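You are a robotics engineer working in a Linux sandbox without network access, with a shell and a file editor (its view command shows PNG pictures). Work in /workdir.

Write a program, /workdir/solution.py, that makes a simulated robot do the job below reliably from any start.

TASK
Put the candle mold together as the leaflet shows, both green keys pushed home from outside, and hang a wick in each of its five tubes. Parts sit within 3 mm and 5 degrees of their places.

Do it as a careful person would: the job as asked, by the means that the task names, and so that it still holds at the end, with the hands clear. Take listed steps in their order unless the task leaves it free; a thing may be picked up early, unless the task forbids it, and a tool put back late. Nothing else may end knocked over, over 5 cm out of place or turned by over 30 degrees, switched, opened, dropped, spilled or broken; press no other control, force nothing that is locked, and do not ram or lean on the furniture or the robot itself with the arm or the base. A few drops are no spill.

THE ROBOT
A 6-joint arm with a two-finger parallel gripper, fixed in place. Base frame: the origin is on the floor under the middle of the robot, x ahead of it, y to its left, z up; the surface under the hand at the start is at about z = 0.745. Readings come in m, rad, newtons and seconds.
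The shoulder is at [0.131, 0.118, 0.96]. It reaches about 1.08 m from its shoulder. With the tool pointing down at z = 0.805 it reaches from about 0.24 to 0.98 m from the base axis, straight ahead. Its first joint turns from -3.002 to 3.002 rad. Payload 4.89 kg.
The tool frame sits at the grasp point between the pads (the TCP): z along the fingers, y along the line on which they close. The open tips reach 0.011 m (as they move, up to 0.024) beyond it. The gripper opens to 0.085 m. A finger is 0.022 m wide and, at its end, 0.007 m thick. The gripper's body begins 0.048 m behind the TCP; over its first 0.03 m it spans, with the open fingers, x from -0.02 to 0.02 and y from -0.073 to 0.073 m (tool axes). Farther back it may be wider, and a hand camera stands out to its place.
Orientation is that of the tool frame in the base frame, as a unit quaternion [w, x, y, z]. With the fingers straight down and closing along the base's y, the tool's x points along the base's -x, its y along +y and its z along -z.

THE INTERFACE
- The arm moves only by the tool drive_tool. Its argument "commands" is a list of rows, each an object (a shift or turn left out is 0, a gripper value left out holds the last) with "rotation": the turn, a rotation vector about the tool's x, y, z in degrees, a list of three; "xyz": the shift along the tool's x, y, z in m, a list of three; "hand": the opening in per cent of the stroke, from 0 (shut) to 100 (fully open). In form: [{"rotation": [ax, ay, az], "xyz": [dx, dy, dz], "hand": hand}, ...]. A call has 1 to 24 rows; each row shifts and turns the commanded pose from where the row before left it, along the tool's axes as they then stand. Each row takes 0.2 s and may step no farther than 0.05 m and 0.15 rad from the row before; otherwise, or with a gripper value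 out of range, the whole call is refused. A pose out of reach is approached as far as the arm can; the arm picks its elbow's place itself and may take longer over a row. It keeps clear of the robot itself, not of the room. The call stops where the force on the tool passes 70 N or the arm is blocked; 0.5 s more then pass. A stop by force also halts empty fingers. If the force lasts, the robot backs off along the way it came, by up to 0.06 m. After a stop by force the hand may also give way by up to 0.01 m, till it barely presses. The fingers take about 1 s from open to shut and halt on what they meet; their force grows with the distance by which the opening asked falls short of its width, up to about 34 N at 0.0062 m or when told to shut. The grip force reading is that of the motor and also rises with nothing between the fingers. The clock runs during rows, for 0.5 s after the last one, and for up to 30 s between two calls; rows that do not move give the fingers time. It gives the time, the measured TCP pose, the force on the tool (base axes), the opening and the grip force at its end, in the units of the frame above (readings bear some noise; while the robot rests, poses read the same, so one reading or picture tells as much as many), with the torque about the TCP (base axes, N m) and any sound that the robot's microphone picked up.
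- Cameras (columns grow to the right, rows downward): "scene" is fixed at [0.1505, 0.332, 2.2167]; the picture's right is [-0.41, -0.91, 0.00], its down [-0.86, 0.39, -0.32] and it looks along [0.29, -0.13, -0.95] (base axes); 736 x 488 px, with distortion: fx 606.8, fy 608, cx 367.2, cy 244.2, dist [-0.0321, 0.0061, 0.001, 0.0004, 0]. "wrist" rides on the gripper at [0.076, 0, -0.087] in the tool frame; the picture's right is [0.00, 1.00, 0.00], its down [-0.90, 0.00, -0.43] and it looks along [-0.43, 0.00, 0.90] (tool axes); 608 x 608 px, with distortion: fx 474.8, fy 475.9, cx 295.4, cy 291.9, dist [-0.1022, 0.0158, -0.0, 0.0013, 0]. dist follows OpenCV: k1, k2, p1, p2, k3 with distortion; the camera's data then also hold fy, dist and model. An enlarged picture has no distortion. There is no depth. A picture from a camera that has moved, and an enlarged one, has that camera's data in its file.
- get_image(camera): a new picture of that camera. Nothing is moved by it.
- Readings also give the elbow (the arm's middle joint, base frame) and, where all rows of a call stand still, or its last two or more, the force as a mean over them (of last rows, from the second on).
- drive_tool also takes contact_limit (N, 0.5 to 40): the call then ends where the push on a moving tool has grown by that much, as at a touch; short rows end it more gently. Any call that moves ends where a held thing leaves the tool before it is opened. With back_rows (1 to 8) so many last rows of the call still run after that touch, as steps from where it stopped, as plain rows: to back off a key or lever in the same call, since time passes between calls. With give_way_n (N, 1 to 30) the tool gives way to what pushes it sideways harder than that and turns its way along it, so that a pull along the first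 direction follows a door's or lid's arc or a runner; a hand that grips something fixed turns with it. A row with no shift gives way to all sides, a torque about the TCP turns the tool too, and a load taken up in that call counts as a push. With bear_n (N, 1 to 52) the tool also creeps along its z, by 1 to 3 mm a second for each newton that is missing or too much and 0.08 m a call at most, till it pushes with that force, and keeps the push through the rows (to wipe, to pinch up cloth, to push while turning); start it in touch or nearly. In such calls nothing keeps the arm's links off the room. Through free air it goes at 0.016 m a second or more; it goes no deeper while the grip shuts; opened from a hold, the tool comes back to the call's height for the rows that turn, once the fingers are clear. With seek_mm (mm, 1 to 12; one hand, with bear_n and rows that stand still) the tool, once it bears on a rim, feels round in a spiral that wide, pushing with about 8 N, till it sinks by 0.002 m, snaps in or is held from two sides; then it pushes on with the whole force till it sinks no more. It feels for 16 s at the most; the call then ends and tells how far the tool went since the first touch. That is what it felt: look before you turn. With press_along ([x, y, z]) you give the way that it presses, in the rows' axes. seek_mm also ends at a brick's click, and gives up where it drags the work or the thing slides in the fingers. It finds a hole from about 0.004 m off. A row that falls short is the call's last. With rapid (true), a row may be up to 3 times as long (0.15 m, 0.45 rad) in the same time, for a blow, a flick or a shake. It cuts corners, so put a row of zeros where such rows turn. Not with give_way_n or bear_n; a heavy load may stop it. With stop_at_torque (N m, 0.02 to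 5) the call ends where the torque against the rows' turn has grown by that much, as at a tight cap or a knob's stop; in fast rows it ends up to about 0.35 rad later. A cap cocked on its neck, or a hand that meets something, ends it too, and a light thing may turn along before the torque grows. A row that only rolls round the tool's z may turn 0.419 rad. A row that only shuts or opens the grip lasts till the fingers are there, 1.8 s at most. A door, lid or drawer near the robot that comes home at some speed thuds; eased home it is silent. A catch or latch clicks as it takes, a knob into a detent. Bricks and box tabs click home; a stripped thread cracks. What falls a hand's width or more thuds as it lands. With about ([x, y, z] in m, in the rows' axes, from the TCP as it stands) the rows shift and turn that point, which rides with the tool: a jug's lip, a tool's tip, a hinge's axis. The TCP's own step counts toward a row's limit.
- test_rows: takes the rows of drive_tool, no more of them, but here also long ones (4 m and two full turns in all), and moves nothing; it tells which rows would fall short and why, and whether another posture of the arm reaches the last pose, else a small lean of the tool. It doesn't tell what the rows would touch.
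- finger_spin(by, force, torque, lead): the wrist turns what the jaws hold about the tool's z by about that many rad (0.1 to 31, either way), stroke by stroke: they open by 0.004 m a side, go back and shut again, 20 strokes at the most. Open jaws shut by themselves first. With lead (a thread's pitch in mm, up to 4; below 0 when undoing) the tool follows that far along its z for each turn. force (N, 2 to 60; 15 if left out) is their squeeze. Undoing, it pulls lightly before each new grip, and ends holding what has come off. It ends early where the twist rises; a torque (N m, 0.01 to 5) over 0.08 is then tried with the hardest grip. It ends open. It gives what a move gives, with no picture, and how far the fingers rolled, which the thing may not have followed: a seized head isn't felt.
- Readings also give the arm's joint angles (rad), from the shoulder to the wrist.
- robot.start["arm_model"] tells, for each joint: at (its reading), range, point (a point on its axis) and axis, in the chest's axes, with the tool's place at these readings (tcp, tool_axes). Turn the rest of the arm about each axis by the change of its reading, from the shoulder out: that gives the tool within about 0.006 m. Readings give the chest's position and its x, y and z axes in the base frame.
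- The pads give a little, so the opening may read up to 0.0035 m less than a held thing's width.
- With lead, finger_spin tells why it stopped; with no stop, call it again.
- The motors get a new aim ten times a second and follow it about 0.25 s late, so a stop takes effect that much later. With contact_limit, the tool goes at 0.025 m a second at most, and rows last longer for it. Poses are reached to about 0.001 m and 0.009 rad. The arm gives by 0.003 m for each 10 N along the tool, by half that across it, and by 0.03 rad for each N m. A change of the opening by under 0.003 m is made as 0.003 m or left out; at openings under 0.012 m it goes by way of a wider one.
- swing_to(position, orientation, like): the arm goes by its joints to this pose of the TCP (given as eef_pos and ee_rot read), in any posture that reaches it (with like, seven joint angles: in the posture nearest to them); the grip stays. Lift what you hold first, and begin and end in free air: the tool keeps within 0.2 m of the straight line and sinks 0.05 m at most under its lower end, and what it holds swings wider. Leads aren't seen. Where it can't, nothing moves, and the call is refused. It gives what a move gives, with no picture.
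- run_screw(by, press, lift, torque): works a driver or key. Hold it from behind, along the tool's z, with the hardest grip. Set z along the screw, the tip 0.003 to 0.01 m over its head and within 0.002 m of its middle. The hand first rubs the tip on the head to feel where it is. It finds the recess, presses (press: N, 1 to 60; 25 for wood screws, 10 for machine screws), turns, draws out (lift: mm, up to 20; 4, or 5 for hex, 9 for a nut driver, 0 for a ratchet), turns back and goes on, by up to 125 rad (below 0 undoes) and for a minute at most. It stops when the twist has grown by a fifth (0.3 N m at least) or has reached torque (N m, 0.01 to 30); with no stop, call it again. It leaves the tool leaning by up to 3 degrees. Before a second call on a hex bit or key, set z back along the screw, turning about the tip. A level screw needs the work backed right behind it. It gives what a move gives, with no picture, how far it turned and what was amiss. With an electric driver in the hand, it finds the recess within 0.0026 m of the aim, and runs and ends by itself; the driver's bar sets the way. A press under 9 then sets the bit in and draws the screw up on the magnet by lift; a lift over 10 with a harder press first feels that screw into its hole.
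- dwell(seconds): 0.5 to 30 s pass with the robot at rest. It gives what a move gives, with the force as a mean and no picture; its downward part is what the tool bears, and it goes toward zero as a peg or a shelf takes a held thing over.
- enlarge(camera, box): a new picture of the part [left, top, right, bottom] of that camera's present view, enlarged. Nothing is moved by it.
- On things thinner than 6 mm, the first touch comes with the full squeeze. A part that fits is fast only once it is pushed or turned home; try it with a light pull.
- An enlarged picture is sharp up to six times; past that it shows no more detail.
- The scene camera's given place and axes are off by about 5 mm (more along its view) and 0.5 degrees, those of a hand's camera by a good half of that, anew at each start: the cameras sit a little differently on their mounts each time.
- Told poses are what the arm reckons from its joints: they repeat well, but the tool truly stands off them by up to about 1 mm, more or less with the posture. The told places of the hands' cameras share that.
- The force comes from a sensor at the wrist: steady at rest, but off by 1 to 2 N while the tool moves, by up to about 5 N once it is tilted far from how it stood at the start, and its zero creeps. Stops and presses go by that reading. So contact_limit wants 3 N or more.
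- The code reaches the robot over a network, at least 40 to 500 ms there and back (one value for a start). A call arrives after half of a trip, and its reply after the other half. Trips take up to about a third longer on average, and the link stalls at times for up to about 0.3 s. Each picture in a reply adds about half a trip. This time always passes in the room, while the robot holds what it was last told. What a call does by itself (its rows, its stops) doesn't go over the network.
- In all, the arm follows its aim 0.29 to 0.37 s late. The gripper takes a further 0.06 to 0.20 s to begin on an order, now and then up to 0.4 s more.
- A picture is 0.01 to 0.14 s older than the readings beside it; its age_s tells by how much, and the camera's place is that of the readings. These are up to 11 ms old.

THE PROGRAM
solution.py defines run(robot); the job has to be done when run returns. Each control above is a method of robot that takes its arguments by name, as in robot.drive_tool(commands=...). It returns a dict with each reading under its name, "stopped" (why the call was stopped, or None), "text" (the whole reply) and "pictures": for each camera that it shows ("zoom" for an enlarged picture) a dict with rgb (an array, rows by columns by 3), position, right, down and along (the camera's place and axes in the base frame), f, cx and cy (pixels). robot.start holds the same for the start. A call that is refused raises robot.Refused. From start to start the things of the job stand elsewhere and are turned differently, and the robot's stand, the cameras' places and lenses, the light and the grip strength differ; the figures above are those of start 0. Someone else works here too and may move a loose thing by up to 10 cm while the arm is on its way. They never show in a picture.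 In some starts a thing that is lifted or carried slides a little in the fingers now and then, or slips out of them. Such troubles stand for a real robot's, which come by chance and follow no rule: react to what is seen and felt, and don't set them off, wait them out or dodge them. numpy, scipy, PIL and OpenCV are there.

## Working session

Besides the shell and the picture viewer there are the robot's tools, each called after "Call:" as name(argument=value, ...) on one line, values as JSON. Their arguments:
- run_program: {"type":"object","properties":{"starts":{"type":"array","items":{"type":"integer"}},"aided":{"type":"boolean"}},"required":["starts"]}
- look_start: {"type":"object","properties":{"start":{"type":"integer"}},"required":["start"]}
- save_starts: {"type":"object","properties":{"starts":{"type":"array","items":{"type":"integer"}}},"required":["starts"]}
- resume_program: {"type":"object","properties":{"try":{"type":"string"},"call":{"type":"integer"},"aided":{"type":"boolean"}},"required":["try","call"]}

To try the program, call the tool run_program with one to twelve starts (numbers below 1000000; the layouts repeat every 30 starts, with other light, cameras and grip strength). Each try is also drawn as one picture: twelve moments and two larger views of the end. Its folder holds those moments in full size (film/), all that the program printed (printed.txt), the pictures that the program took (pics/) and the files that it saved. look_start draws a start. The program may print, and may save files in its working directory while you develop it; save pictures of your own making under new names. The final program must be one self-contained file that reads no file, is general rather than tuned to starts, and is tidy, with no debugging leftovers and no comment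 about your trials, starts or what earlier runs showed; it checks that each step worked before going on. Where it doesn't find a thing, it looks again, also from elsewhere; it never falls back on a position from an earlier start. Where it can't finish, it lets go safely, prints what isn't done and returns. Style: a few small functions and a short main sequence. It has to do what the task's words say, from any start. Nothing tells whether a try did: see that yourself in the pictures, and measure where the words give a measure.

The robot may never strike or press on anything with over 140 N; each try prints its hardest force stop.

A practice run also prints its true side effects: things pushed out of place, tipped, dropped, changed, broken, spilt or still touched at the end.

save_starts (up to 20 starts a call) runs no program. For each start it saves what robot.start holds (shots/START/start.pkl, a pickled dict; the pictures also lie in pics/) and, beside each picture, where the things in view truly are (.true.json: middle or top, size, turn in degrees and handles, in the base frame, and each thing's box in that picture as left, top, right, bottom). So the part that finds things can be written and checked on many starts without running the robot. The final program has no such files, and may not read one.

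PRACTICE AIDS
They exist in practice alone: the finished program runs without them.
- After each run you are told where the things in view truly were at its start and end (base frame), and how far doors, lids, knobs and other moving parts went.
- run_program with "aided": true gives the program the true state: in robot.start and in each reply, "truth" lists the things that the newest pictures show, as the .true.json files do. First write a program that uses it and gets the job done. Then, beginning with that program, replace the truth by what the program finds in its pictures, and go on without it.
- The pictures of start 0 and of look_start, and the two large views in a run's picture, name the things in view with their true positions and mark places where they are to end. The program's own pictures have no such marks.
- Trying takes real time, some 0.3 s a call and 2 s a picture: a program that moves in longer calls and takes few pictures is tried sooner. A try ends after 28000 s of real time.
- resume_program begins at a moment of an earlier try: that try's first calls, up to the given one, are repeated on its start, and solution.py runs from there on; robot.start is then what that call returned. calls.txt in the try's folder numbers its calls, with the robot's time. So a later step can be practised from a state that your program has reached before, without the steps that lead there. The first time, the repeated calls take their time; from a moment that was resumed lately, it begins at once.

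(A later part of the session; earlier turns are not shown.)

```bash
cd /workdir; ls; cat build.sh; wc -l src/*
```

```text
all.sh
build.sh
collect.py
dev.py
ds.py
lib0.py
log.txt
meas.py
mkres.py
mont.py
pics
pv.py
rd.py
runs
sheet.py
shots
solution.py
src
start0
sub.py
t.py
t1.py
t2.py
t3.py
t4.py
t5.py
t6.py
t7.py
t8.py
t9.py
top.py
tr.py
v
x1.py
x2.py
x3.py
#!/bin/bash
# build.sh      -> debug build of solution.py;   build.sh final -> without '# DBG' lines and z_debug.py
cd /workdir
if [ "$1" = final ]; then cat src/[a-y]_*.py | grep -v '# DBG$' > solution.py; else cat src/[a-z]_*.py "$@" > solution.py; fi
python3 -c "import ast;ast.parse(open('/workdir/solution.py').read())"; python3 -m pyflakes solution.py 2>/dev/null
   172 src/a_geo.py
    92 src/b_models.py
   194 src/c_view.py
    57 src/d_find.py
   305 src/d_parts.py
   144 src/e_arm.py
   361 src/f_plan.py
   344 src/g_cell.py
   329 src/h_work.py
    52 src/y_main.py
    35 src/z_debug.py
  2085 total
```

```bash
cd /workdir; cat src/a_geo.py src/b_models.py src/e_arm.py
```

```text
import collections
import contextlib
import copy
import functools
import itertools

import cv2
import numpy as np
from scipy import fft, ndimage
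from scipy.spatial import ConvexHull
from scipy.spatial.transform import Rotation

MM = 0.001
FAR = 30 * MM
UP = np.array([0.0, 0.0, 1.0])


# ---------------------------------------------------------------- poses (4 x 4 matrices)

def pose(p=(0, 0, 0), rot=None):
    T = np.eye(4)
    T[:3, 3] = p
    if rot is not None:
        T[:3, :3] = rot
    return T


def turn(axis, degrees):
    return pose(rot=Rotation.from_euler(axis, degrees, degrees=True).as_matrix())


def shift(x=0.0, y=0.0, z=0.0):
    return pose((x, y, z))


def twist(v):
    """The pose for a shift v[:3] and a rotation vector v[3:]."""
    return pose(v[:3], cv2.Rodrigues(np.array(v[3:], float))[0])


def inv(T):
    return pose(-T[:3, :3].T @ T[:3, 3], T[:3, :3].T)


def apply(T, points):
    return np.asarray(points) @ T[:3, :3].T + T[:3, 3]


def unit(v):
    return v / (np.linalg.norm(v, axis=-1, keepdims=True) + 1e-12)


def heading(v):
    return np.degrees(np.arctan2(v[1], v[0]))


def angle(a, b):
    return np.degrees(np.arccos(np.clip(unit(a) @ unit(b), -1, 1)))


def gap(A, B):
    """The distance (m) and the turn (degrees) between two poses."""
    cosine = (np.trace(A[:3, :3].T @ B[:3, :3]) - 1) / 2
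    return np.linalg.norm(A[:3, 3] - B[:3, 3]), np.degrees(np.arccos(np.clip(cosine, -1, 1)))


def frame(p, z, x):
    """The pose at p with the given z axis and its x axis as near to x as can be."""
    z = unit(np.asarray(z, float))
    y = unit(np.cross(z, x))
    return pose(p, np.column_stack([np.cross(y, z), y, z]))


# ---------------------------------------------------------------- shapes (sizes in mm)

def box(x, y, z, bevel=0.0):
    """The corners of a box with the given ranges and bevelled edges."""
    corners = np.array(list(itertools.product(x, y, z)), float)
    inward = np.sign(corners.mean(0) - corners) * bevel
    return np.vstack([corners + inward * (1 - keep) for keep in np.eye(3)])


def ring(r, z, x=0.0, y=0.0, n=32):
    a = np.arange(n) * 2 * np.pi / n
    return np.column_stack([x + r * np.cos(a), y + r * np.sin(a), np.full(n, float(z))])


def lathe(*radii_and_heights):
    return np.vstack([ring(r, z) for r, z in radii_and_heights])


def oblong(half_x, half_y, z, x=0.0, y=0.0):
    return np.array([[x + i * half_x, y + j * half_y, z] for i, j in ((1, 1), (-1, 1), (-1, -1), (1, -1))], float)


def along_edge(a, b, spacing):
    n = max(1, round(np.linalg.norm(b - a) / spacing))
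    return a + np.outer((np.arange(n) + 0.5) / n, b - a)


class Shape:
    """Convex solids and the rims of holes in their faces, with points sampled along all edges."""

    def __init__(self, solids, rims=(), spacing=2.0):
        self.solids = [np.asarray(s, float) * MM for s in solids]
        self.corners = np.vstack(self.solids)
        self.middle = (self.corners.min(0) + self.corners.max(0)) / 2
        self.half = np.ptp(self.corners, axis=0) / 2
        self.radius = np.linalg.norm(self.corners - self.middle, axis=1).max()
        self.balls = np.array([[*s.mean(0), np.linalg.norm(s - s.mean(0), axis=1).max()] for s in self.solids])
        hulls = [ConvexHull(s) for s in self.solids]
        self.planes = [np.unique(h.equations.round(7), axis=0) for h in hulls]
        self.faces = np.vstack(self.planes).T.astype(np.float32)
        self.firsts = np.cumsum([0] + [len(q) for q in self.planes[:-1]])
        rows = [row for i, hull in enumerate(hulls) for row in self.hull_edges(i, hull, spacing * MM)]
        for loop, normal in rims:
            for a, b in zip(loop * MM, np.roll(loop * MM, 1, 0)):
                rows += [(p, unit(b - a), normal, normal, np.ones(3)) for p in along_edge(a, b, spacing * MM)]
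        self.points, self.tangents, self.left, self.right, rim = np.array(rows, float).transpose(1, 0, 2)
        self.rim = rim[:, 0] > 0
        self.wire = np.vstack([self.corners, self.points[~self.rim]])
        self.crease = self.rim | ((self.left * self.right).sum(1) < 0.5)

    def hull_edges(self, index, hull, spacing):
        others = self.planes[:index] + self.planes[index + 1:]
        for i, neighbours in enumerate(hull.neighbors):
            for k, j in enumerate(neighbours):
                left, right = hull.equations[i, :3], hull.equations[j, :3]
                if j > i and left @ right < 0.9999:
                    a, b = hull.points[np.delete(hull.simplices[i], k)]
                    for p in along_edge(a, b, spacing):
                        if all((q[:, :3] @ p + q[:, 3]).max() > 1e-5 for q in others):
                            yield p, unit(b - a), left, right, np.zeros(3)

    def distance(self, points):
        """A lower bound of each point's distance to the shape (in its frame), negative inside."""
        heights = self.faces[:3].T @ points.T.astype(np.float32) + self.faces[3][:, None]
        return np.min([part.max(0) for part in np.split(heights, self.firsts[1:])], axis=0)

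    def gap_to(self, other, T):
        """A lower bound of the gap to another shape that has the pose T in this one's frame; FAR at most."""
        gaps = [FAR]
        for shape, points in ((self, apply(T, other.wire)), (other, apply(inv(T), self.wire))):
            points = points[(np.abs(points - shape.middle) < shape.half + FAR).all(1)]
            gaps.append(shape.distance(points).min(initial=FAR))
        return min(gaps)

    def pieces(self):
        return [Shape([solid / MM], spacing=4) for solid in self.solids]

    def grown(self, margin):
        """A copy that hides what lies within the margin, too."""
        other = copy.copy(self)
        other.planes = [q - (0, 0, 0, margin) for q in self.planes]
        other.balls = self.balls + (0, 0, 0, 2 * margin)
        return other

    def hides(self, points, eye, slack=0.4 * MM):
        """Which points the shape hides from the eye (all in its frame)."""
        rays = unit(eye - points)
        hidden = np.zeros(len(points), bool)
        offsets = self.balls[:, :3] - eye
        near = (offsets ** 2).sum(1)[:, None] - (offsets @ rays.T) ** 2 < self.balls[:, 3:] ** 2
        for i in np.flatnonzero(near.any(1)):
            q = self.planes[i]
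            rate = rays[near[i]] @ q[:, :3].T
            rate[np.abs(rate) < 1e-9] = 1e-9
            t = -(points[near[i]] @ q[:, :3].T + q[:, 3]) / rate
            enter = np.where(rate < 0, t, 0).max(1).clip(0)
            hidden[near[i]] |= np.where(rate > 0, t, np.inf).min(1) > enter + slack
        return hidden


# ---------------------------------------------------------------- the things of the job

TABLE = 0.745
BOARD = TABLE + 12 * MM
PITCH = (-72, -36, 0, 36, 72)
ENDS = (-108, 108)
RACK = (-100, -50, 0, 50, 100)


def rack():
    return [box((-22, 22), (-135, 135), (90, 98)), box((-22, 22), (125, 135), (0, 90)),
            box((-22, 22), (-135, -125), (0, 90))]


def tray(hole, holder, rails=()):
    """A board with a five-hole rack along its back, a holder for a post and maybe rails for the plate;
    z = 0 is the board's top."""
    solids = [box((-200, 35), (-140, 140), (-12, 0)), box((-185, -135), (holder - 22, holder + 22), (0, 17)), *rack()]
    solids += [box((-110, -50), (y - 4, y + 4), (-1, 9.8)) for y in rails]
    return Shape(solids, [(ring(hole, 98, 0, y), UP) for y in RACK], 4)


def key_hole(side):
    loop = [(6 * side, y, z) for y, z in ((-4.5, 90), (4.5, 90), (4.5, 99.8), (-4.5, 99.8))]
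    return np.array(loop, float), np.array([side, 0.0, 0.0])


def cup(squash=1.0):
    """A rubber cup; a grip narrows it along its y axis."""
    scale = (1, squash, 1)
    return Shape([lathe((11.5, 0), (12.5, 1), (12.5, 16)) * scale], [(ring(10.8, 16) * scale, UP)], 2)


SHAPES = {
    "base": Shape([box((-135, 135), (-50, 50), (-18, 0), 1.2)],
                  [(ring(13.2, -1.2, x), UP) for x in PITCH] + [(oblong(7.5, 13.5, 0, x), UP) for x in ENDS], 3),
    "plate": Shape([box((-134, 134), (-28, 28), (-10, 0), 1)],
                   [(ring(12, -1, x), UP) for x in PITCH] + [(oblong(6.6, 13.55, 0, x), UP) for x in ENDS], 3),
    "cup": cup(),
    "post": Shape([box((-11, 11), (-18, 18), (0, 80), 0.8),
                   np.vstack([oblong(7, 13, 0), oblong(7, 13, -10), oblong(5, 11, -12)]),
                   np.vstack([oblong(6, 13, 80), oblong(6, 13, 110), oblong(3, 10, 113)])],
                  [key_hole(1), key_hole(-1)], 2),
    "key": Shape([box((-12.4, 0), (-7, 7), (0, 20), 1),
                  np.vstack([box((0, 20), (-4, 4), (0.2, 8.3)), box((20, 22), (-2, 2), (0.2, 6.3))])], spacing=1),
    "tube": Shape([lathe((4, 0), (11, 16), (11, 94)), lathe((13.5, 94), (13.5, 106))], [(ring(11.3, 106), UP)], 3),
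    "mouth": Shape([lathe((13.5, 104), (13.5, 106))], [(ring(11.3, 106), UP)], 3),
    "wick": Shape([box((-15, 15), (-4.5, 4.5), (0, 14.3), 1.5), box((-7, 7), (-4, 4), (-7, 2), 1.5),
                   np.vstack([ring(1.3, 0, n=12), ring(1.3, -85, n=12)])], [(ring(2.3, 14.8, n=12), UP)], 1.5),
    "rack": Shape(rack(), spacing=8),
    "tube tray": tray(12, 80),
    "wick tray": tray(10, -80, (-54, 54)),
    "leaflet": Shape([apply(turn("y", 30), box((0, 3), (-210, 210), (0, 300)))], spacing=8),
}


# ---------------------------------------------------------------- the hand

LENS = shift(76.3 * MM, 0, -86.6 * MM) @ turn("z", 90) @ turn("x", -25.49)
STROKE = 85 * MM


def fingertip(width):
    """How far the fingertips reach beyond the TCP at this opening."""
    return (np.sqrt(57.5 ** 2 - (width / MM / 2 - 5.7) ** 2) - 33) * MM


def prism(half_x, *corners):
    return np.array([(x, y, z) for x in (-half_x, half_x) for y, z in corners], float)


@functools.lru_cache(maxsize=None)
def hand_shape(width_mm, fingers_only=False):
    h, t = width_mm / 2, fingertip(width_mm * MM) / MM
    crank = 30.6 - 83.5j + 31.8 * np.exp(1j * (0.67 - 0.8 * width_mm / 85))
    y, z = crank.real, crank.imag
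    finger = [box((-11, 11), (h, h + 7), (t - 38, t)),
              prism(8, (h + 7, t - 5), (h + 12.5, t - 9), (h + 12.5, t - 40), (h + 7, t - 40)),
              prism(20, (h + 1, t - 40), (h + 7, t - 35), (h + 14, t - 40), (20, -80), (7, -77)),
              prism(14, (h + 10, t - 30), (h + 28, t - 41), (h + 32, t - 48), (y + 7, z), (y + 3, z - 7), (30, -92))]
    solids = finger + [s * (1, -1, 1) for s in finger]
    solids.append(prism(21, (-22, -48), (22, -48), (44, -75), (44, -90), (-44, -90), (-44, -75)))
    if not fingers_only:
        solids += [np.vstack([ring(41, z, n=12) for z in (-80, -200)]), box((-52, -20), (-19, 19), (-117, -76)),
                   box((60, 101), (-17, 17), (-124, -78)), box((35, 60), (-7, 7), (-125, -98))]
    return Shape(solids, spacing=5)


def hand_at(width, fingers_only=False):
    return hand_shape(int(round(width / MM)), fingers_only)


# ---------------------------------------------------------------- the arm

def blend(A, B, share):
    spin = Rotation.from_matrix(A[:3, :3].T @ B[:3, :3]).as_rotvec()
    return pose(A[:3, 3] + share * (B[:3, 3] - A[:3, 3]), A[:3, :3] @ cv2.Rodrigues(share * spin)[0])


def between(A, B, step):
    """Evenly spaced poses on the straight way from A to B, without A."""
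    distance, rotation = gap(A, B)
    count = int(max(1, np.ceil(distance / step), np.ceil(rotation / 8)))
    return [blend(A, B, i / count) for i in range(1, count + 1)]


class Kinematics:
    """The arm's joints, as robot.start describes them."""

    def __init__(self, start):
        model = start["arm_model"]
        self.used = [i for i, axis in enumerate(model["axis"]) if np.any(axis)]
        chest = np.array(start["chest position"], float)
        self.rest, self.limits, axes, points = (np.array(model[k], float)[self.used]
                                                for k in ("at", "range", "axis", "point"))
        self.axes, self.points = unit(axes), points + chest
        self.tool = frame(chest + model["tcp"], model["tool_axes"][2], model["tool_axes"][0])

    def forward(self, q):
        """The tool's pose, and each joint's point and axis."""
        T, points, axes = np.eye(4), [], []
        for point, axis, change in zip(self.points, self.axes, q - self.rest):
            points.append(apply(T, point))
            axes.append(T[:3, :3] @ axis)
            rot = cv2.Rodrigues(axis * change)[0]
            T = T @ pose(point - rot @ point, rot)
        return T @ self.tool, np.array(points), np.array(axes)

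    def solve(self, T, margin=0.0):
        """Joint angles for the pose in the start's kind of posture, or None if it is out of easy reach
        or comes within the margin (rad) of that."""
        swing = heading(T[:3, 3] - self.points[0]) - heading(self.tool[:3, 3] - self.points[0])
        roll = heading(T[:3, 1]) - heading(self.tool[:3, 1]) - swing
        q = self.rest + np.radians([swing, 0, 0, 0, 0, -roll])
        for _ in range(25):
            now, points, axes = self.forward(q)
            error = np.r_[T[:3, 3] - now[:3, 3], cv2.Rodrigues(T[:3, :3] @ now[:3, :3].T)[0].ravel()]
            if np.abs(error).max() < 2e-4:
                q[5] = (q[5] + np.pi) % (2 * np.pi) - np.pi
                leeway = [*(q - self.limits[:, 0] - 0.04), *(self.limits[:, 1] - q - 0.04), q[2] - 0.24, abs(np.sin(q[4])) - 0.33]
                return q if min(leeway) > margin else None
            J = np.hstack([np.cross(axes, now[:3, 3] - points), axes]).T
            step = J.T @ np.linalg.solve(J @ J.T + 1e-4 * np.eye(6), error)
            q = q + step / max(1.0, np.abs(step).max() / 0.5)
            if q[2] < 0.1:
                break
        return None

    def spheres(self, q):
        """The middles of balls, 6 cm in radius, that cover the forearm and the wrist."""
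        T, points, _ = self.forward(q)
        chain = [points[2], points[3], points[4], apply(T, (0, 0, -0.242))]
        return np.vstack([np.linspace(a, b, n) for a, b, n in zip(chain, chain[1:], (8, 4, 4))])


class Trouble(Exception):
    """A step did not work."""


class Arm:
    """Moves the hand and takes pictures. `hand` is where it is and `aim` where it was last told to be,
    both by the wrist camera's reckoning."""

    def __init__(self, robot):
        self.robot = robot
        self.joints = Kinematics(robot.start)
        self.mount, self.wood = np.eye(4), None
        self.offsets = [np.zeros(6)]
        self.note(robot.start)
        self.aim = self.hand

    def note(self, reply):
        w, x, y, z = reply["ee_rot"]
        self.reading = pose(reply["eef_pos"], Rotation.from_quat([x, y, z, w]).as_matrix())
        bias = twist(np.mean(self.offsets[-12:], axis=0))
        self.hand = pose(self.reading[:3, 3] + bias[:3, 3], bias[:3, :3] @ self.reading[:3, :3])
        self.q = np.array(reply["joint angles"])[self.joints.used]
        CALLS[0] += 1  # DBG
        self.width, self.force, self.stopped = reply["width"], np.array(reply["contact_force"]), reply["stopped"]

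    def follow(self, path, step=45 * MM, **options):
        """Drives through the poses and comes to rest; returns False if something stopped the hand."""
        poses = [self.aim] + [T for A, B in zip([self.aim, *path], path) for T in between(A, B, step)]
        poses += [path[-1]] * (1 if step < 10 * MM else 3)
        force = self.force
        for first in range(0, len(poses) - 1, 24):
            batch = poses[first:first + 25]
            moves = [inv(A) @ B for A, B in zip(batch, batch[1:])]
            self.note(self.robot.drive_tool(commands=[
                {"xyz": M[:3, 3].tolist(), "rotation": Rotation.from_matrix(M[:3, :3]).as_rotvec(True).tolist()}
                for M in moves], **options))
            log("    drive", len(moves), options or "", "off", (self.hand[:3, 3] - batch[-1][:3, 3]) / MM, "%.2f" % gap(self.hand, batch[-1])[1], "F", self.force, (self.stopped or "")[:70 if self.stopped and "as much as" in self.stopped else 300], level=2)  # DBG
            if self.stopped:
                self.aim = self.hand
                return False
        pushed = np.linalg.norm(self.force - force) > 3
        self.aim = blend(path[-1], self.hand, 0 if pushed else 0.25 if gap(path[-1], self.hand)[0] < 1.3 * MM else 0.8)
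        return True

    def go(self, *path, step=45 * MM, **options):
        """Like follow, for a way that has to be free."""
        if not self.follow(path, step, **options):
            raise Trouble(f"the hand was stopped: {self.stopped}")

    def grip(self, width):
        for _ in range(3):
            self.note(self.robot.drive_tool(commands=[{"hand": float(np.clip(100 * width / STROKE, 0, 100))}, {}]))
            log("    grip %.1f -> %.1f" % (width / MM, self.width / MM), "F", self.force, self.stopped or "", level=2)  # DBG
            if not self.stopped:
                break
            self.aim = self.hand
        return self.width

    def look(self):
        view = View(self.robot.get_image(camera="wrist")["pictures"]["wrist"], self.mount, self.wood)
        self.hand = view.told @ inv(LENS)
        CALLS[0] += 1  # DBG
        spin = cv2.Rodrigues(self.hand[:3, :3] @ self.reading[:3, :3].T)[0].ravel()
        self.offsets.append(np.r_[self.hand[:3, 3] - self.reading[:3, 3], spin])
        log("    look #%d" % CALLS[0], level=2)  # DBG
        view.blinds = [(hand_at(self.width, True).grown(1.5 * MM), self.hand)]
        return view


def tool_down(bearing, pitch=0.0):
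    """Fingers down, the camera looking toward the bearing; pitch swings the fingers that way, too."""
    return turn("z", bearing) @ turn("y", 180 - pitch)


def viewpoint(target, bearing, slant, distance):
    """The hand's pose for seeing the target from `slant` degrees off the vertical."""
    T = tool_down(bearing, slant - 15)
    sight = T[:3, :3] @ (-np.sin(np.radians(15)), 0, np.cos(np.radians(15)))
    return pose(np.asarray(target) - distance * sight - T[:3, :3] @ LENS[:3, 3], T[:3, :3])
```

```bash
cd /workdir; cat src/f_plan.py
```

```text
# ---------------------------------------------------------------- planning grasps

# Where each kind can be gripped: the closing axis, the x, y and z range (mm) between the pads, and a penalty.
HOLDS = {
    "cup": [(1, (-3, 3), (-12.5, 12.5), (10.5, 16), 0), (1, (-3, 3), (-12.5, 12.5), (2, 16), 0.1)],
    "post": [(0, (-6, 6), (-11, 11), (88, 110), 0.1), (1, (-6, 6), (-13, 13), (88, 110), 0.2),
             *[(axis, (-11, 11), (-18, 18), (z - 11, z + 11), (68 - z) / 100)
               for axis in (0, 1) for z in (68, 54, 40, 24)]],
    "plate": [(1, (x - 10, x + 10), (-28, 28), (-9, -1), abs(x) / 50) for x in (0, -20, 20)],
    "key": [(1, (-12.4, 0), (-7, 7), (3, 20), 0), (0, (-12.4, 0), (-7, 7), (9, 20), 0.2),
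            (2, (-12.4, 0), (-7, 7), (0, 20), 0.2), (0, (-12.4, 22), (-2, 2), (0.5, 6), 1),
            *[(axis, (4, 20), (-4, 4), (0.2, 8.3), 0.7) for axis in (1, 2)]],
    "tube": [(1, (-3, 3), (-13.5, 13.5), (94, 106), 0),
             *[(1, (-3, 3), (-11, 11), (z - 9, z + 9), 0.2) for z in (78, 64, 50, 36, 26)]],
    "wick": [(1, (-10, 10), (-4.5, 4.5), (3, 13), 0), (0, (-15, 15), (-3, 3), (3, 13), 0.3)],
}
SPINS = {"cup": range(0, 360, 15), "tube": range(0, 360, 15), "key": (0,)}
SKEWS = {"key": (0, -15, 15, -30, 30, -42, 42), "post": (0, -12, 12), "wick": (0, -15, 15), "tube": (0, -12, 12)}
SLACK = 12 * MM
RELEASE = 8 * MM
SQUEEZE = 7.5 * MM
CEILING = TABLE + 0.155

Grasp = collections.namedtuple("Grasp", "cost G width centre")
Plan = collections.namedtuple("Plan", "cost thing grasp pinch opening way goals")


def spins(kind):
    """The turns about its z axis that leave a thing of this kind looking the same."""
    return [turn("z", a) for a in SPINS.get(kind, (0, 180))]


@functools.lru_cache(maxsize=None)
def grasps(kind):
    """Poses of the hand in the frame of a thing of this kind, those with the most pad on it first."""
    found = []
    for axis, *ranges, penalty in HOLDS[kind]:
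        low, high = np.array(ranges).T * MM
        centre, size = (low + high) / 2, high - low
        closing, u, v = np.roll(np.eye(3), -axis, axis=0)
        face = np.array([a * u + b * v for a in np.linspace(-0.5, 0.5, 9) for b in np.linspace(-0.5, 0.5, 9)]) * size
        rolls = (0, -6, 6, -9, 9, -12, 12, -15, 15) if kind == "plate" else (0,)
        sides = {"plate": (0,), "key": (0, -3, 3, -5, 5, -7.5, 7.5)}.get(kind, (0, -3, 3, -6, 6))
        for sign, a, roll in itertools.product((1, -1), np.radians(range(0, 360, 15)), rolls):
            along = np.cos(a) * u + np.sin(a) * v
            T = frame(centre, along, np.cross(sign * closing, along))
            x, _, z = (face @ T[:3, :3]).T / MM
            for side, depth in itertools.product(sides, (-2, 0, 1.5, 3, 4.5, 6, 8, 11)):
                share = np.mean((np.abs(x - side) < 11) & (z < depth - size[axis] / MM / 2 * np.radians(abs(roll))))
                cost = penalty + 1.5 * (1 - share) ** 2 + 0.02 * abs(side) + 0.01 * abs(roll) - 0.002 * depth
                if share > 0.28:
                    G = T @ turn("x", roll) @ shift(x=side * MM, z=depth * MM - fingertip(size[axis]))
                    end_on = kind == "post" and abs(unit(apply(G, LENS[:3, 3]) - centre)[2]) > 0.93
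                    found.append(Grasp(cost + 0.3 * end_on, G, size[axis] + abs(roll) * 0.1 * MM, centre))
    return sorted(found, key=lambda grasp: grasp.cost)


@functools.lru_cache(maxsize=None)
def fits_round(kind, index):
    """Whether nothing but the pads touches the thing in this one of its grasps."""
    _, G, width, _ = grasps(kind)[index]
    return all(SHAPES[kind].gap_to(hand_at(width + more), G) > gap
               for more, gap in ((2 * MM, 0.3 * MM), (SLACK, 1.5 * MM)))


def slant_cost(hands):
    """How unwelcome the slant of each of the hand's poses is."""
    pitch, roll = np.degrees(np.arccos(-hands[..., 2, 2].clip(-1, 1))), np.abs(hands[..., 2, 1])
    outward = (hands[..., :2, 0] * unit(hands[..., :2, 3])).sum(-1)
    return np.where((pitch < 63) & (roll < 0.7), 0.3 * (pitch / 45) ** 2 + roll + 0.04 * (1 + outward), np.inf)


def along_way(T, offsets, step=12 * MM):
    """Poses on the way from T through the offsets from it."""
    corners = [T] + [pose(offset) @ T for offset in offsets]
    return [P for A, B in zip(corners, corners[1:]) for P in between(A, B, step)]


class Room:
    """Tells how much space the things on the table leave for the arm, the hand and what it holds.
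    Plans are made with caution, so that they still hold when the measures change a little."""

    def __init__(self, things, floor, joints, snags, caution):
        self.floor, self.joints, self.snags, self.caution = floor, joints, snags, caution
        self.least = 0.28 if caution else 0.12
        self.items = [(piece, thing) for thing in things
                      for piece in (thing.shape.pieces if thing.kind.endswith("tray") else [thing.shape])]
        self.balls = np.array([[*apply(thing.T, piece.middle), piece.radius] for piece, thing in self.items])
        low = [apply(thing.T, piece.corners)[:, 2].max() < BOARD + 4 * MM for piece, thing in self.items]
        self.comfort = np.where(low + [True], 3 * MM, [thing.comfort for _, thing in self.items] + [0])
        self.soft = np.array([thing.kind == "cloth" for _, thing in self.items] + [False])

    def gaps(self, shape, T):
        """The shape's gap to each thing and, last, to the table."""
        gaps = np.full(len(self.comfort), FAR)
        gaps[-1] = apply(T, shape.corners)[:, 2].min() - self.floor
        for i, ball in enumerate(self.balls):
            if np.linalg.norm(ball[:3] - apply(T, shape.middle)) < ball[3] + shape.radius + FAR:
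                gaps[i] = shape.gap_to(self.items[i][0], inv(T) @ self.items[i][1].T)
        return gaps

    def rough_crowding(self, hands, width):
        """A quick lower bound of the crowding at each of many poses of the hand, by a few of its points."""
        shape = hand_at(width)
        few = np.vstack([shape.solids[0][:8], shape.solids[4][:8], shape.wire[::14]])
        points = few @ hands[:, :3, :3].swapaxes(1, 2) + hands[:, None, :3, 3]
        gaps = np.full((len(self.comfort), *points.shape[:2]), FAR)
        gaps[-1] = points[..., 2] - self.floor
        for i, (piece, thing) in enumerate(self.items):
            if np.linalg.norm(self.balls[i, :3] - hands[:, :3, 3], axis=1).min() < self.balls[i, 3] + 0.22:
                local = (points - thing.T[:3, 3]) @ thing.T[:3, :3]
                near = (np.abs(local - piece.middle) < piece.half + self.comfort[i]).all(-1)
                if near.any():
                    gaps[i, near] = piece.distance(local[near])
        share = (gaps.min(2) / self.comfort[:, None]).clip(None, 1)
        return np.where(share.min(0) < self.least, np.inf, ((1 - share) ** 2).sum(0))

    def crowding(self, poses, width):
        """How unwelcome it is that the hand passes through the poses; infinite where it comes too near."""
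        share = np.ones(len(self.comfort))
        for T in poses:
            share = np.minimum(share, self.gaps(hand_at(width), T) / self.comfort)
            if share.min() < self.least:
                return np.inf
        return ((1 - share) ** 2).sum()

    def arm_is_clear(self, q):
        if q is None:
            return False
        balls = self.joints.spheres(q)
        gaps = [piece.distance(apply(inv(thing.T), balls)).min() for piece, thing in self.items]
        return min([balls[:, 2].min() - self.floor, *gaps]) > (72 if self.caution else 64) * MM

    def reaches(self, *poses):
        return all(self.arm_is_clear(self.joints.solve(T, 0.09 * self.caution)) for T in poses)

    def lets_out(self, shape, T, way):
        """Whether a thing can go this way without pressing on what it touches now or meeting anything else."""
        now = self.gaps(shape, T)
        least = np.where(self.soft & (now < 0), -1, np.minimum(now - 1.5 * MM, 0.3 * self.comfort))
        return all((self.gaps(shape, P) > least).all() for P in along_way(T, way))

    def openness(self, point):
        """How far a column that rises from the point stands from everything, summed over some heights."""
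        heights = np.array([15, 30, 60, 100]) * MM
        column = point + np.outer(heights, UP)
        gaps = np.min([piece.distance(apply(inv(thing.T), column)) for piece, thing in self.items], axis=0)
        return np.minimum(gaps, heights).sum()

    def sunk(self, shape, T):
        """Whether a thing sits in a hole."""
        return self.gaps(shape, T)[~self.soft].min() < -3.5 * MM

    def snagged(self, hand):
        """Whether a grasp with about this pose of the hand has failed before."""
        return any(distance < 5 * MM and rotation < 12 for distance, rotation in (gap(hand, T) for T in self.snags))


def headroom(shape, T):
    """The way up that takes a shape in this pose over all the parts."""
    return max(CEILING + 10 * MM - apply(T, shape.corners)[:, 2].min(), 45 * MM) * UP


def ways_out(room, thing):
    """Ways to take a thing from its place, as offsets: straight up or, where that is barred, first sideways."""
    lift, hop = headroom(thing.shape, thing.T), 6 * MM * UP
    if thing.kind == "key" and room.sunk(thing.shape, thing.T):
        return [[-0.03 * thing.T[:3, 0], lift - 0.03 * thing.T[:3, 0]]]
    if room.lets_out(thing.shape, thing.T, [lift]):
        return [[lift]]
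    ways = ([hop, hop + side, side + lift] for far in (0.025, 0.05, 0.08) for side in ring(far, 0, n=16))
    return list(itertools.islice((way for way in ways if room.lets_out(thing.shape, thing.T, way)), 4))


def hand_leaves(shape, T, hand, width, way):
    """Whether the open hand can go this way without brushing the thing between its fingers."""
    return all(shape.gap_to(hand_at(width), inv(T) @ P) > 1.5 * MM for P in along_way(hand, way, 20 * MM))


def pick_cost(room, thing, hand, width, opening, ways, budget):
    """The cost of taking the thing with the hand in this pose, and the way out: one of the given ways,
    or back along the fingers."""
    cost = max(room.crowding([hand], width), room.crowding([hand], opening))
    if cost < budget and not room.snagged(hand) and room.reaches(hand):
        back = -0.08 * hand[:3, 2]
        backward = [back, back * (1, 1, 0) + headroom(thing.shape, thing.T)]
        for way in ways + ([] if room.sunk(thing.shape, thing.T) else [backward]):
            total = max(cost, room.crowding(along_way(hand, way), opening)) + 0.15 * (len(way) - 1)
            if (total < budget and room.reaches(pose(way[-1]) @ hand)
                    and hand_leaves(thing.shape, thing.T, hand, opening, way)
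                    and (way is not backward or room.lets_out(thing.shape, thing.T, way))):
                return total, way
    return np.inf, None


def place_cost(room, goal, hand, width, budget):
    """The cost of setting a thing down at the goal with the hand in this pose, and of leaving it there."""
    cost = max(room.crowding([hand], width), room.crowding([hand], width + RELEASE))
    lift = headroom(SHAPES[goal.kind], goal.T)
    if (cost < budget and room.reaches(hand, pose(goal.entry + lift) @ hand)
            and hand_leaves(SHAPES[goal.kind], goal.T, hand, width + RELEASE, [lift])):
        return max(cost, room.crowding(along_way(hand, [lift], 20 * MM), width + RELEASE))
    return np.inf


def cheapest(bounds, judge, budget, gain=0.04):
    """Nearly the least (cost, result) that judge(i, budget) gives, asked only where the lower bound
    leaves hope of the gain."""
    best = np.inf, None
    for i in np.argsort(bounds, kind="stable"):
        if bounds[i] >= min(budget, best[0] - gain):
            break
        cost, result = judge(i, min(budget, best[0]))
        if cost < min(budget, best[0]):
            best = cost, result
        gain += 0.003 * np.isfinite(best[0])
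    return best


def cost_bounds(room, hands, costs, width):
    """The costs of the hand's poses, with a lower bound of their crowding added."""
    costs, possible = costs.copy(), np.isfinite(costs)
    if possible.any():
        costs[possible] += room.rough_crowding(hands[possible], width)
    return costs


def best_goal(room, goals, G, width, budget):
    """The cost and the choice of the best goal for a thing that is held with the hand at G in its frame."""
    hands = np.array([goal.T for goal in goals]) @ G
    costs = slant_cost(hands) + [goal.cost for goal in goals]

    def judge(i, budget):
        return costs[i] + place_cost(room, goals[i], hands[i], width, budget - costs[i]), goals[i]

    return cheapest(cost_bounds(room, hands, np.where(costs < budget, costs, np.inf), width + RELEASE), judge, budget)


def pinches(thing, skews):
    """The hand's poses for each of the thing's grasps: every spin of it, turned by every skew (degrees)
    about the vertical. The closing fingers straighten a thing that they meet askew."""
    options = grasps(thing.kind)
    spun = thing.T @ np.array(spins(thing.kind))
    hands = spun @ np.array([grasp.G for grasp in options])[:, None]
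    pivots = np.tile(np.eye(4), (*hands.shape[:2], 1, 1))
    pivots[..., 3] = np.einsum("jab,ib->ija", spun, np.array([[*grasp.centre, 1] for grasp in options]))
    return np.hstack([pivots @ turn("z", skew) @ (2 * np.eye(4) - pivots) @ hands for skew in skews])


def least_opening(thing, hand, width):
    """The narrowest opening with which the fingers safely pass the thing."""
    openings = (opening for opening in width + np.arange(6, 28, 3) * MM
                if thing.shape.gap_to(hand_at(opening), inv(thing.T) @ hand) > 2.2 * MM)
    return next(openings, width + SLACK)


def plan_move(room, thing, goals, budget, tight=False, gain=0.04):
    """The cheapest way to bring the thing to one of the goals with one grasp, or None.
    In a tight spot the fingers open less and may meet the thing askew."""
    options, ways = grasps(thing.kind), ways_out(room, thing)
    skews = SKEWS.get(thing.kind, (0,)) if tight and thing.looks != "mouth" else (0,)
    picks = pinches(thing, skews)
    at_pick = slant_cost(picks) + 0.01 * np.repeat(np.abs(skews), len(spins(thing.kind)))
    holds = np.array([grasp.G for grasp in options])
    at_place = np.min([slant_cost(goal.T @ holds) + goal.cost for goal in goals], axis=0)

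    def judge(i, budget):
        grasp = options[i]
        budget -= grasp.cost
        bounds = cost_bounds(room, picks[i], at_pick[i], grasp.width + SLACK / (2 if tight else 1))
        if bounds.min() + at_place[i] > budget:
            return np.inf, None

        def judge_pick(j, budget):
            opening = least_opening(thing, picks[i, j], grasp.width) if tight else grasp.width + SLACK
            cost, way = pick_cost(room, thing, picks[i, j], grasp.width, opening, ways, budget - at_pick[i, j])
            return at_pick[i, j] + cost, (grasp, inv(thing.T) @ picks[i, j], opening, way)

        pick, choice = cheapest(bounds, judge_pick, budget - at_place[i])
        if choice is None or not fits_round(thing.kind, i):
            return np.inf, None
        return grasp.cost + pick + best_goal(room, goals, grasp.G, grasp.width, budget - pick)[0], choice

    cost, choice = cheapest([grasp.cost for grasp in options] + at_pick.min(1) + at_place, judge, budget, gain)
    return Plan(cost, thing, *choice, goals) if cost < budget else None


def plan_drag(room, thing):
    """The hand's pose, its way there and a move, for dragging the thing into the open under the shut
    fingertips; None if there is no room for that."""
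    wire = apply(thing.T, thing.shape.wire)
    top = wire[wire[:, 2] > wire[:, 2].max() - 1.5 * MM].mean(0)
    tips = np.vstack(hand_at(0).solids[0:5:4])
    hands = np.array([tool_down(bearing, pitch) @ turn("z", spin) for bearing, pitch, spin
                      in itertools.product(range(0, 360, 15), range(0, 61, 15), range(0, 360, 90))])
    for hand in hands:
        points = apply(hand, tips)
        hand[:3, 3] = top - points[points[:, 2] < points[:, 2].min() + MM].mean(0)
    slants, lift = slant_cost(hands), headroom(thing.shape, thing.T)
    moves = [move for far in (0.025, 0.05, 0.08) for move in ring(far, 0, n=24)
             if room.openness(top + move) > room.openness(top) and room.lets_out(thing.shape, thing.T, [move])]
    for move in sorted(moves, key=lambda move: -room.openness(top + move))[:12]:

        def judge(i, budget):
            back = -0.08 * hands[i, :3, 2]
            way = [back, back * (1, 1, 0) + lift]
            ends = [hands[i], pose(move) @ hands[i]]
            if not room.reaches(*ends, *(pose(way[1]) @ end for end in ends)):
                return np.inf, None
            poses = [hands[i], *along_way(hands[i], [move]), *along_way(ends[0], way), *along_way(ends[1], way)]
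            return slants[i] + room.crowding(poses, 0), (hands[i], way, move)

        _, choice = cheapest(cost_bounds(room, pose(move) @ hands, cost_bounds(room, hands, slants, 0), 0), judge, 4)
        if choice:
            return choice
    return None


# ---------------------------------------------------------------- where the parts belong

# The places of the parts in the base's frame, in the leaflet's order.
SLOTS = {
    "cup": [shift(x * MM, 0, -8 * MM) for x in PITCH],
    "post": [shift(x * MM) for x in ENDS],
    "plate": [shift(z=90 * MM)],
    "key": [turn("z", a) @ shift(-114 * MM, 0, 90 * MM) for a in (0, 180)],
    "tube": [shift(x * MM, 0, -4 * MM) for x in PITCH],
    "wick": [shift(x * MM, 0, 102 * MM) @ turn("z", 90) for x in PITCH],
}
# How far (mm) each kind goes down into its place, and from how high over its seat it may be let go.
DEPTH = {"cup": 8, "post": 12, "plate": 33, "key": 0, "tube": 94, "wick": 85}
DROPS = {"cup": (0, 2), "tube": (0, 4, 8)}
# The ways in which each kind may be laid on the table, as turns of the upright thing.
LYING = {"cup": [("y", 90), ("y", -90), ("y", 180)], "post": [("y", 90), ("y", -90), ("x", 90), ("x", -90)],
         "plate": [("x", 0)], "key": [("x", 90), ("x", -90), ("y", -90)], "tube": [("y", 88.5), ("y", -88.5)],
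         "wick": [("x", 92), ("x", -92)]}


class Goal:
    """A place for a thing: its seat in the frame of an anchor (or of the robot), how deep it goes in
    and from how high it is let go. A key also slides in from outside."""

    def __init__(self, kind, anchor, seat, cost=0.0, depth=0.0, drop=0.0, slot=None):
        self.kind, self.anchor, self.seat, self.slot = kind, anchor, seat, slot
        self.cost, self.depth, self.drop = cost + 0.06 * drop, depth * MM, drop * MM
        self.slides = kind == "key" and slot is not None

    @property
    def T(self):
        return shift(z=self.drop) @ (self.anchor.T @ self.seat if self.anchor else self.seat)

    @property
    def entry(self):
        return -27 * MM * self.slides * self.T[:3, 0]


def slot_goals(kind, base, slot):
    return [Goal(kind, base, SLOTS[kind][slot] @ spin, 0, DEPTH[kind], drop, slot)
            for spin, drop in itertools.product(spins(kind), DROPS.get(kind, (0,)))]
```

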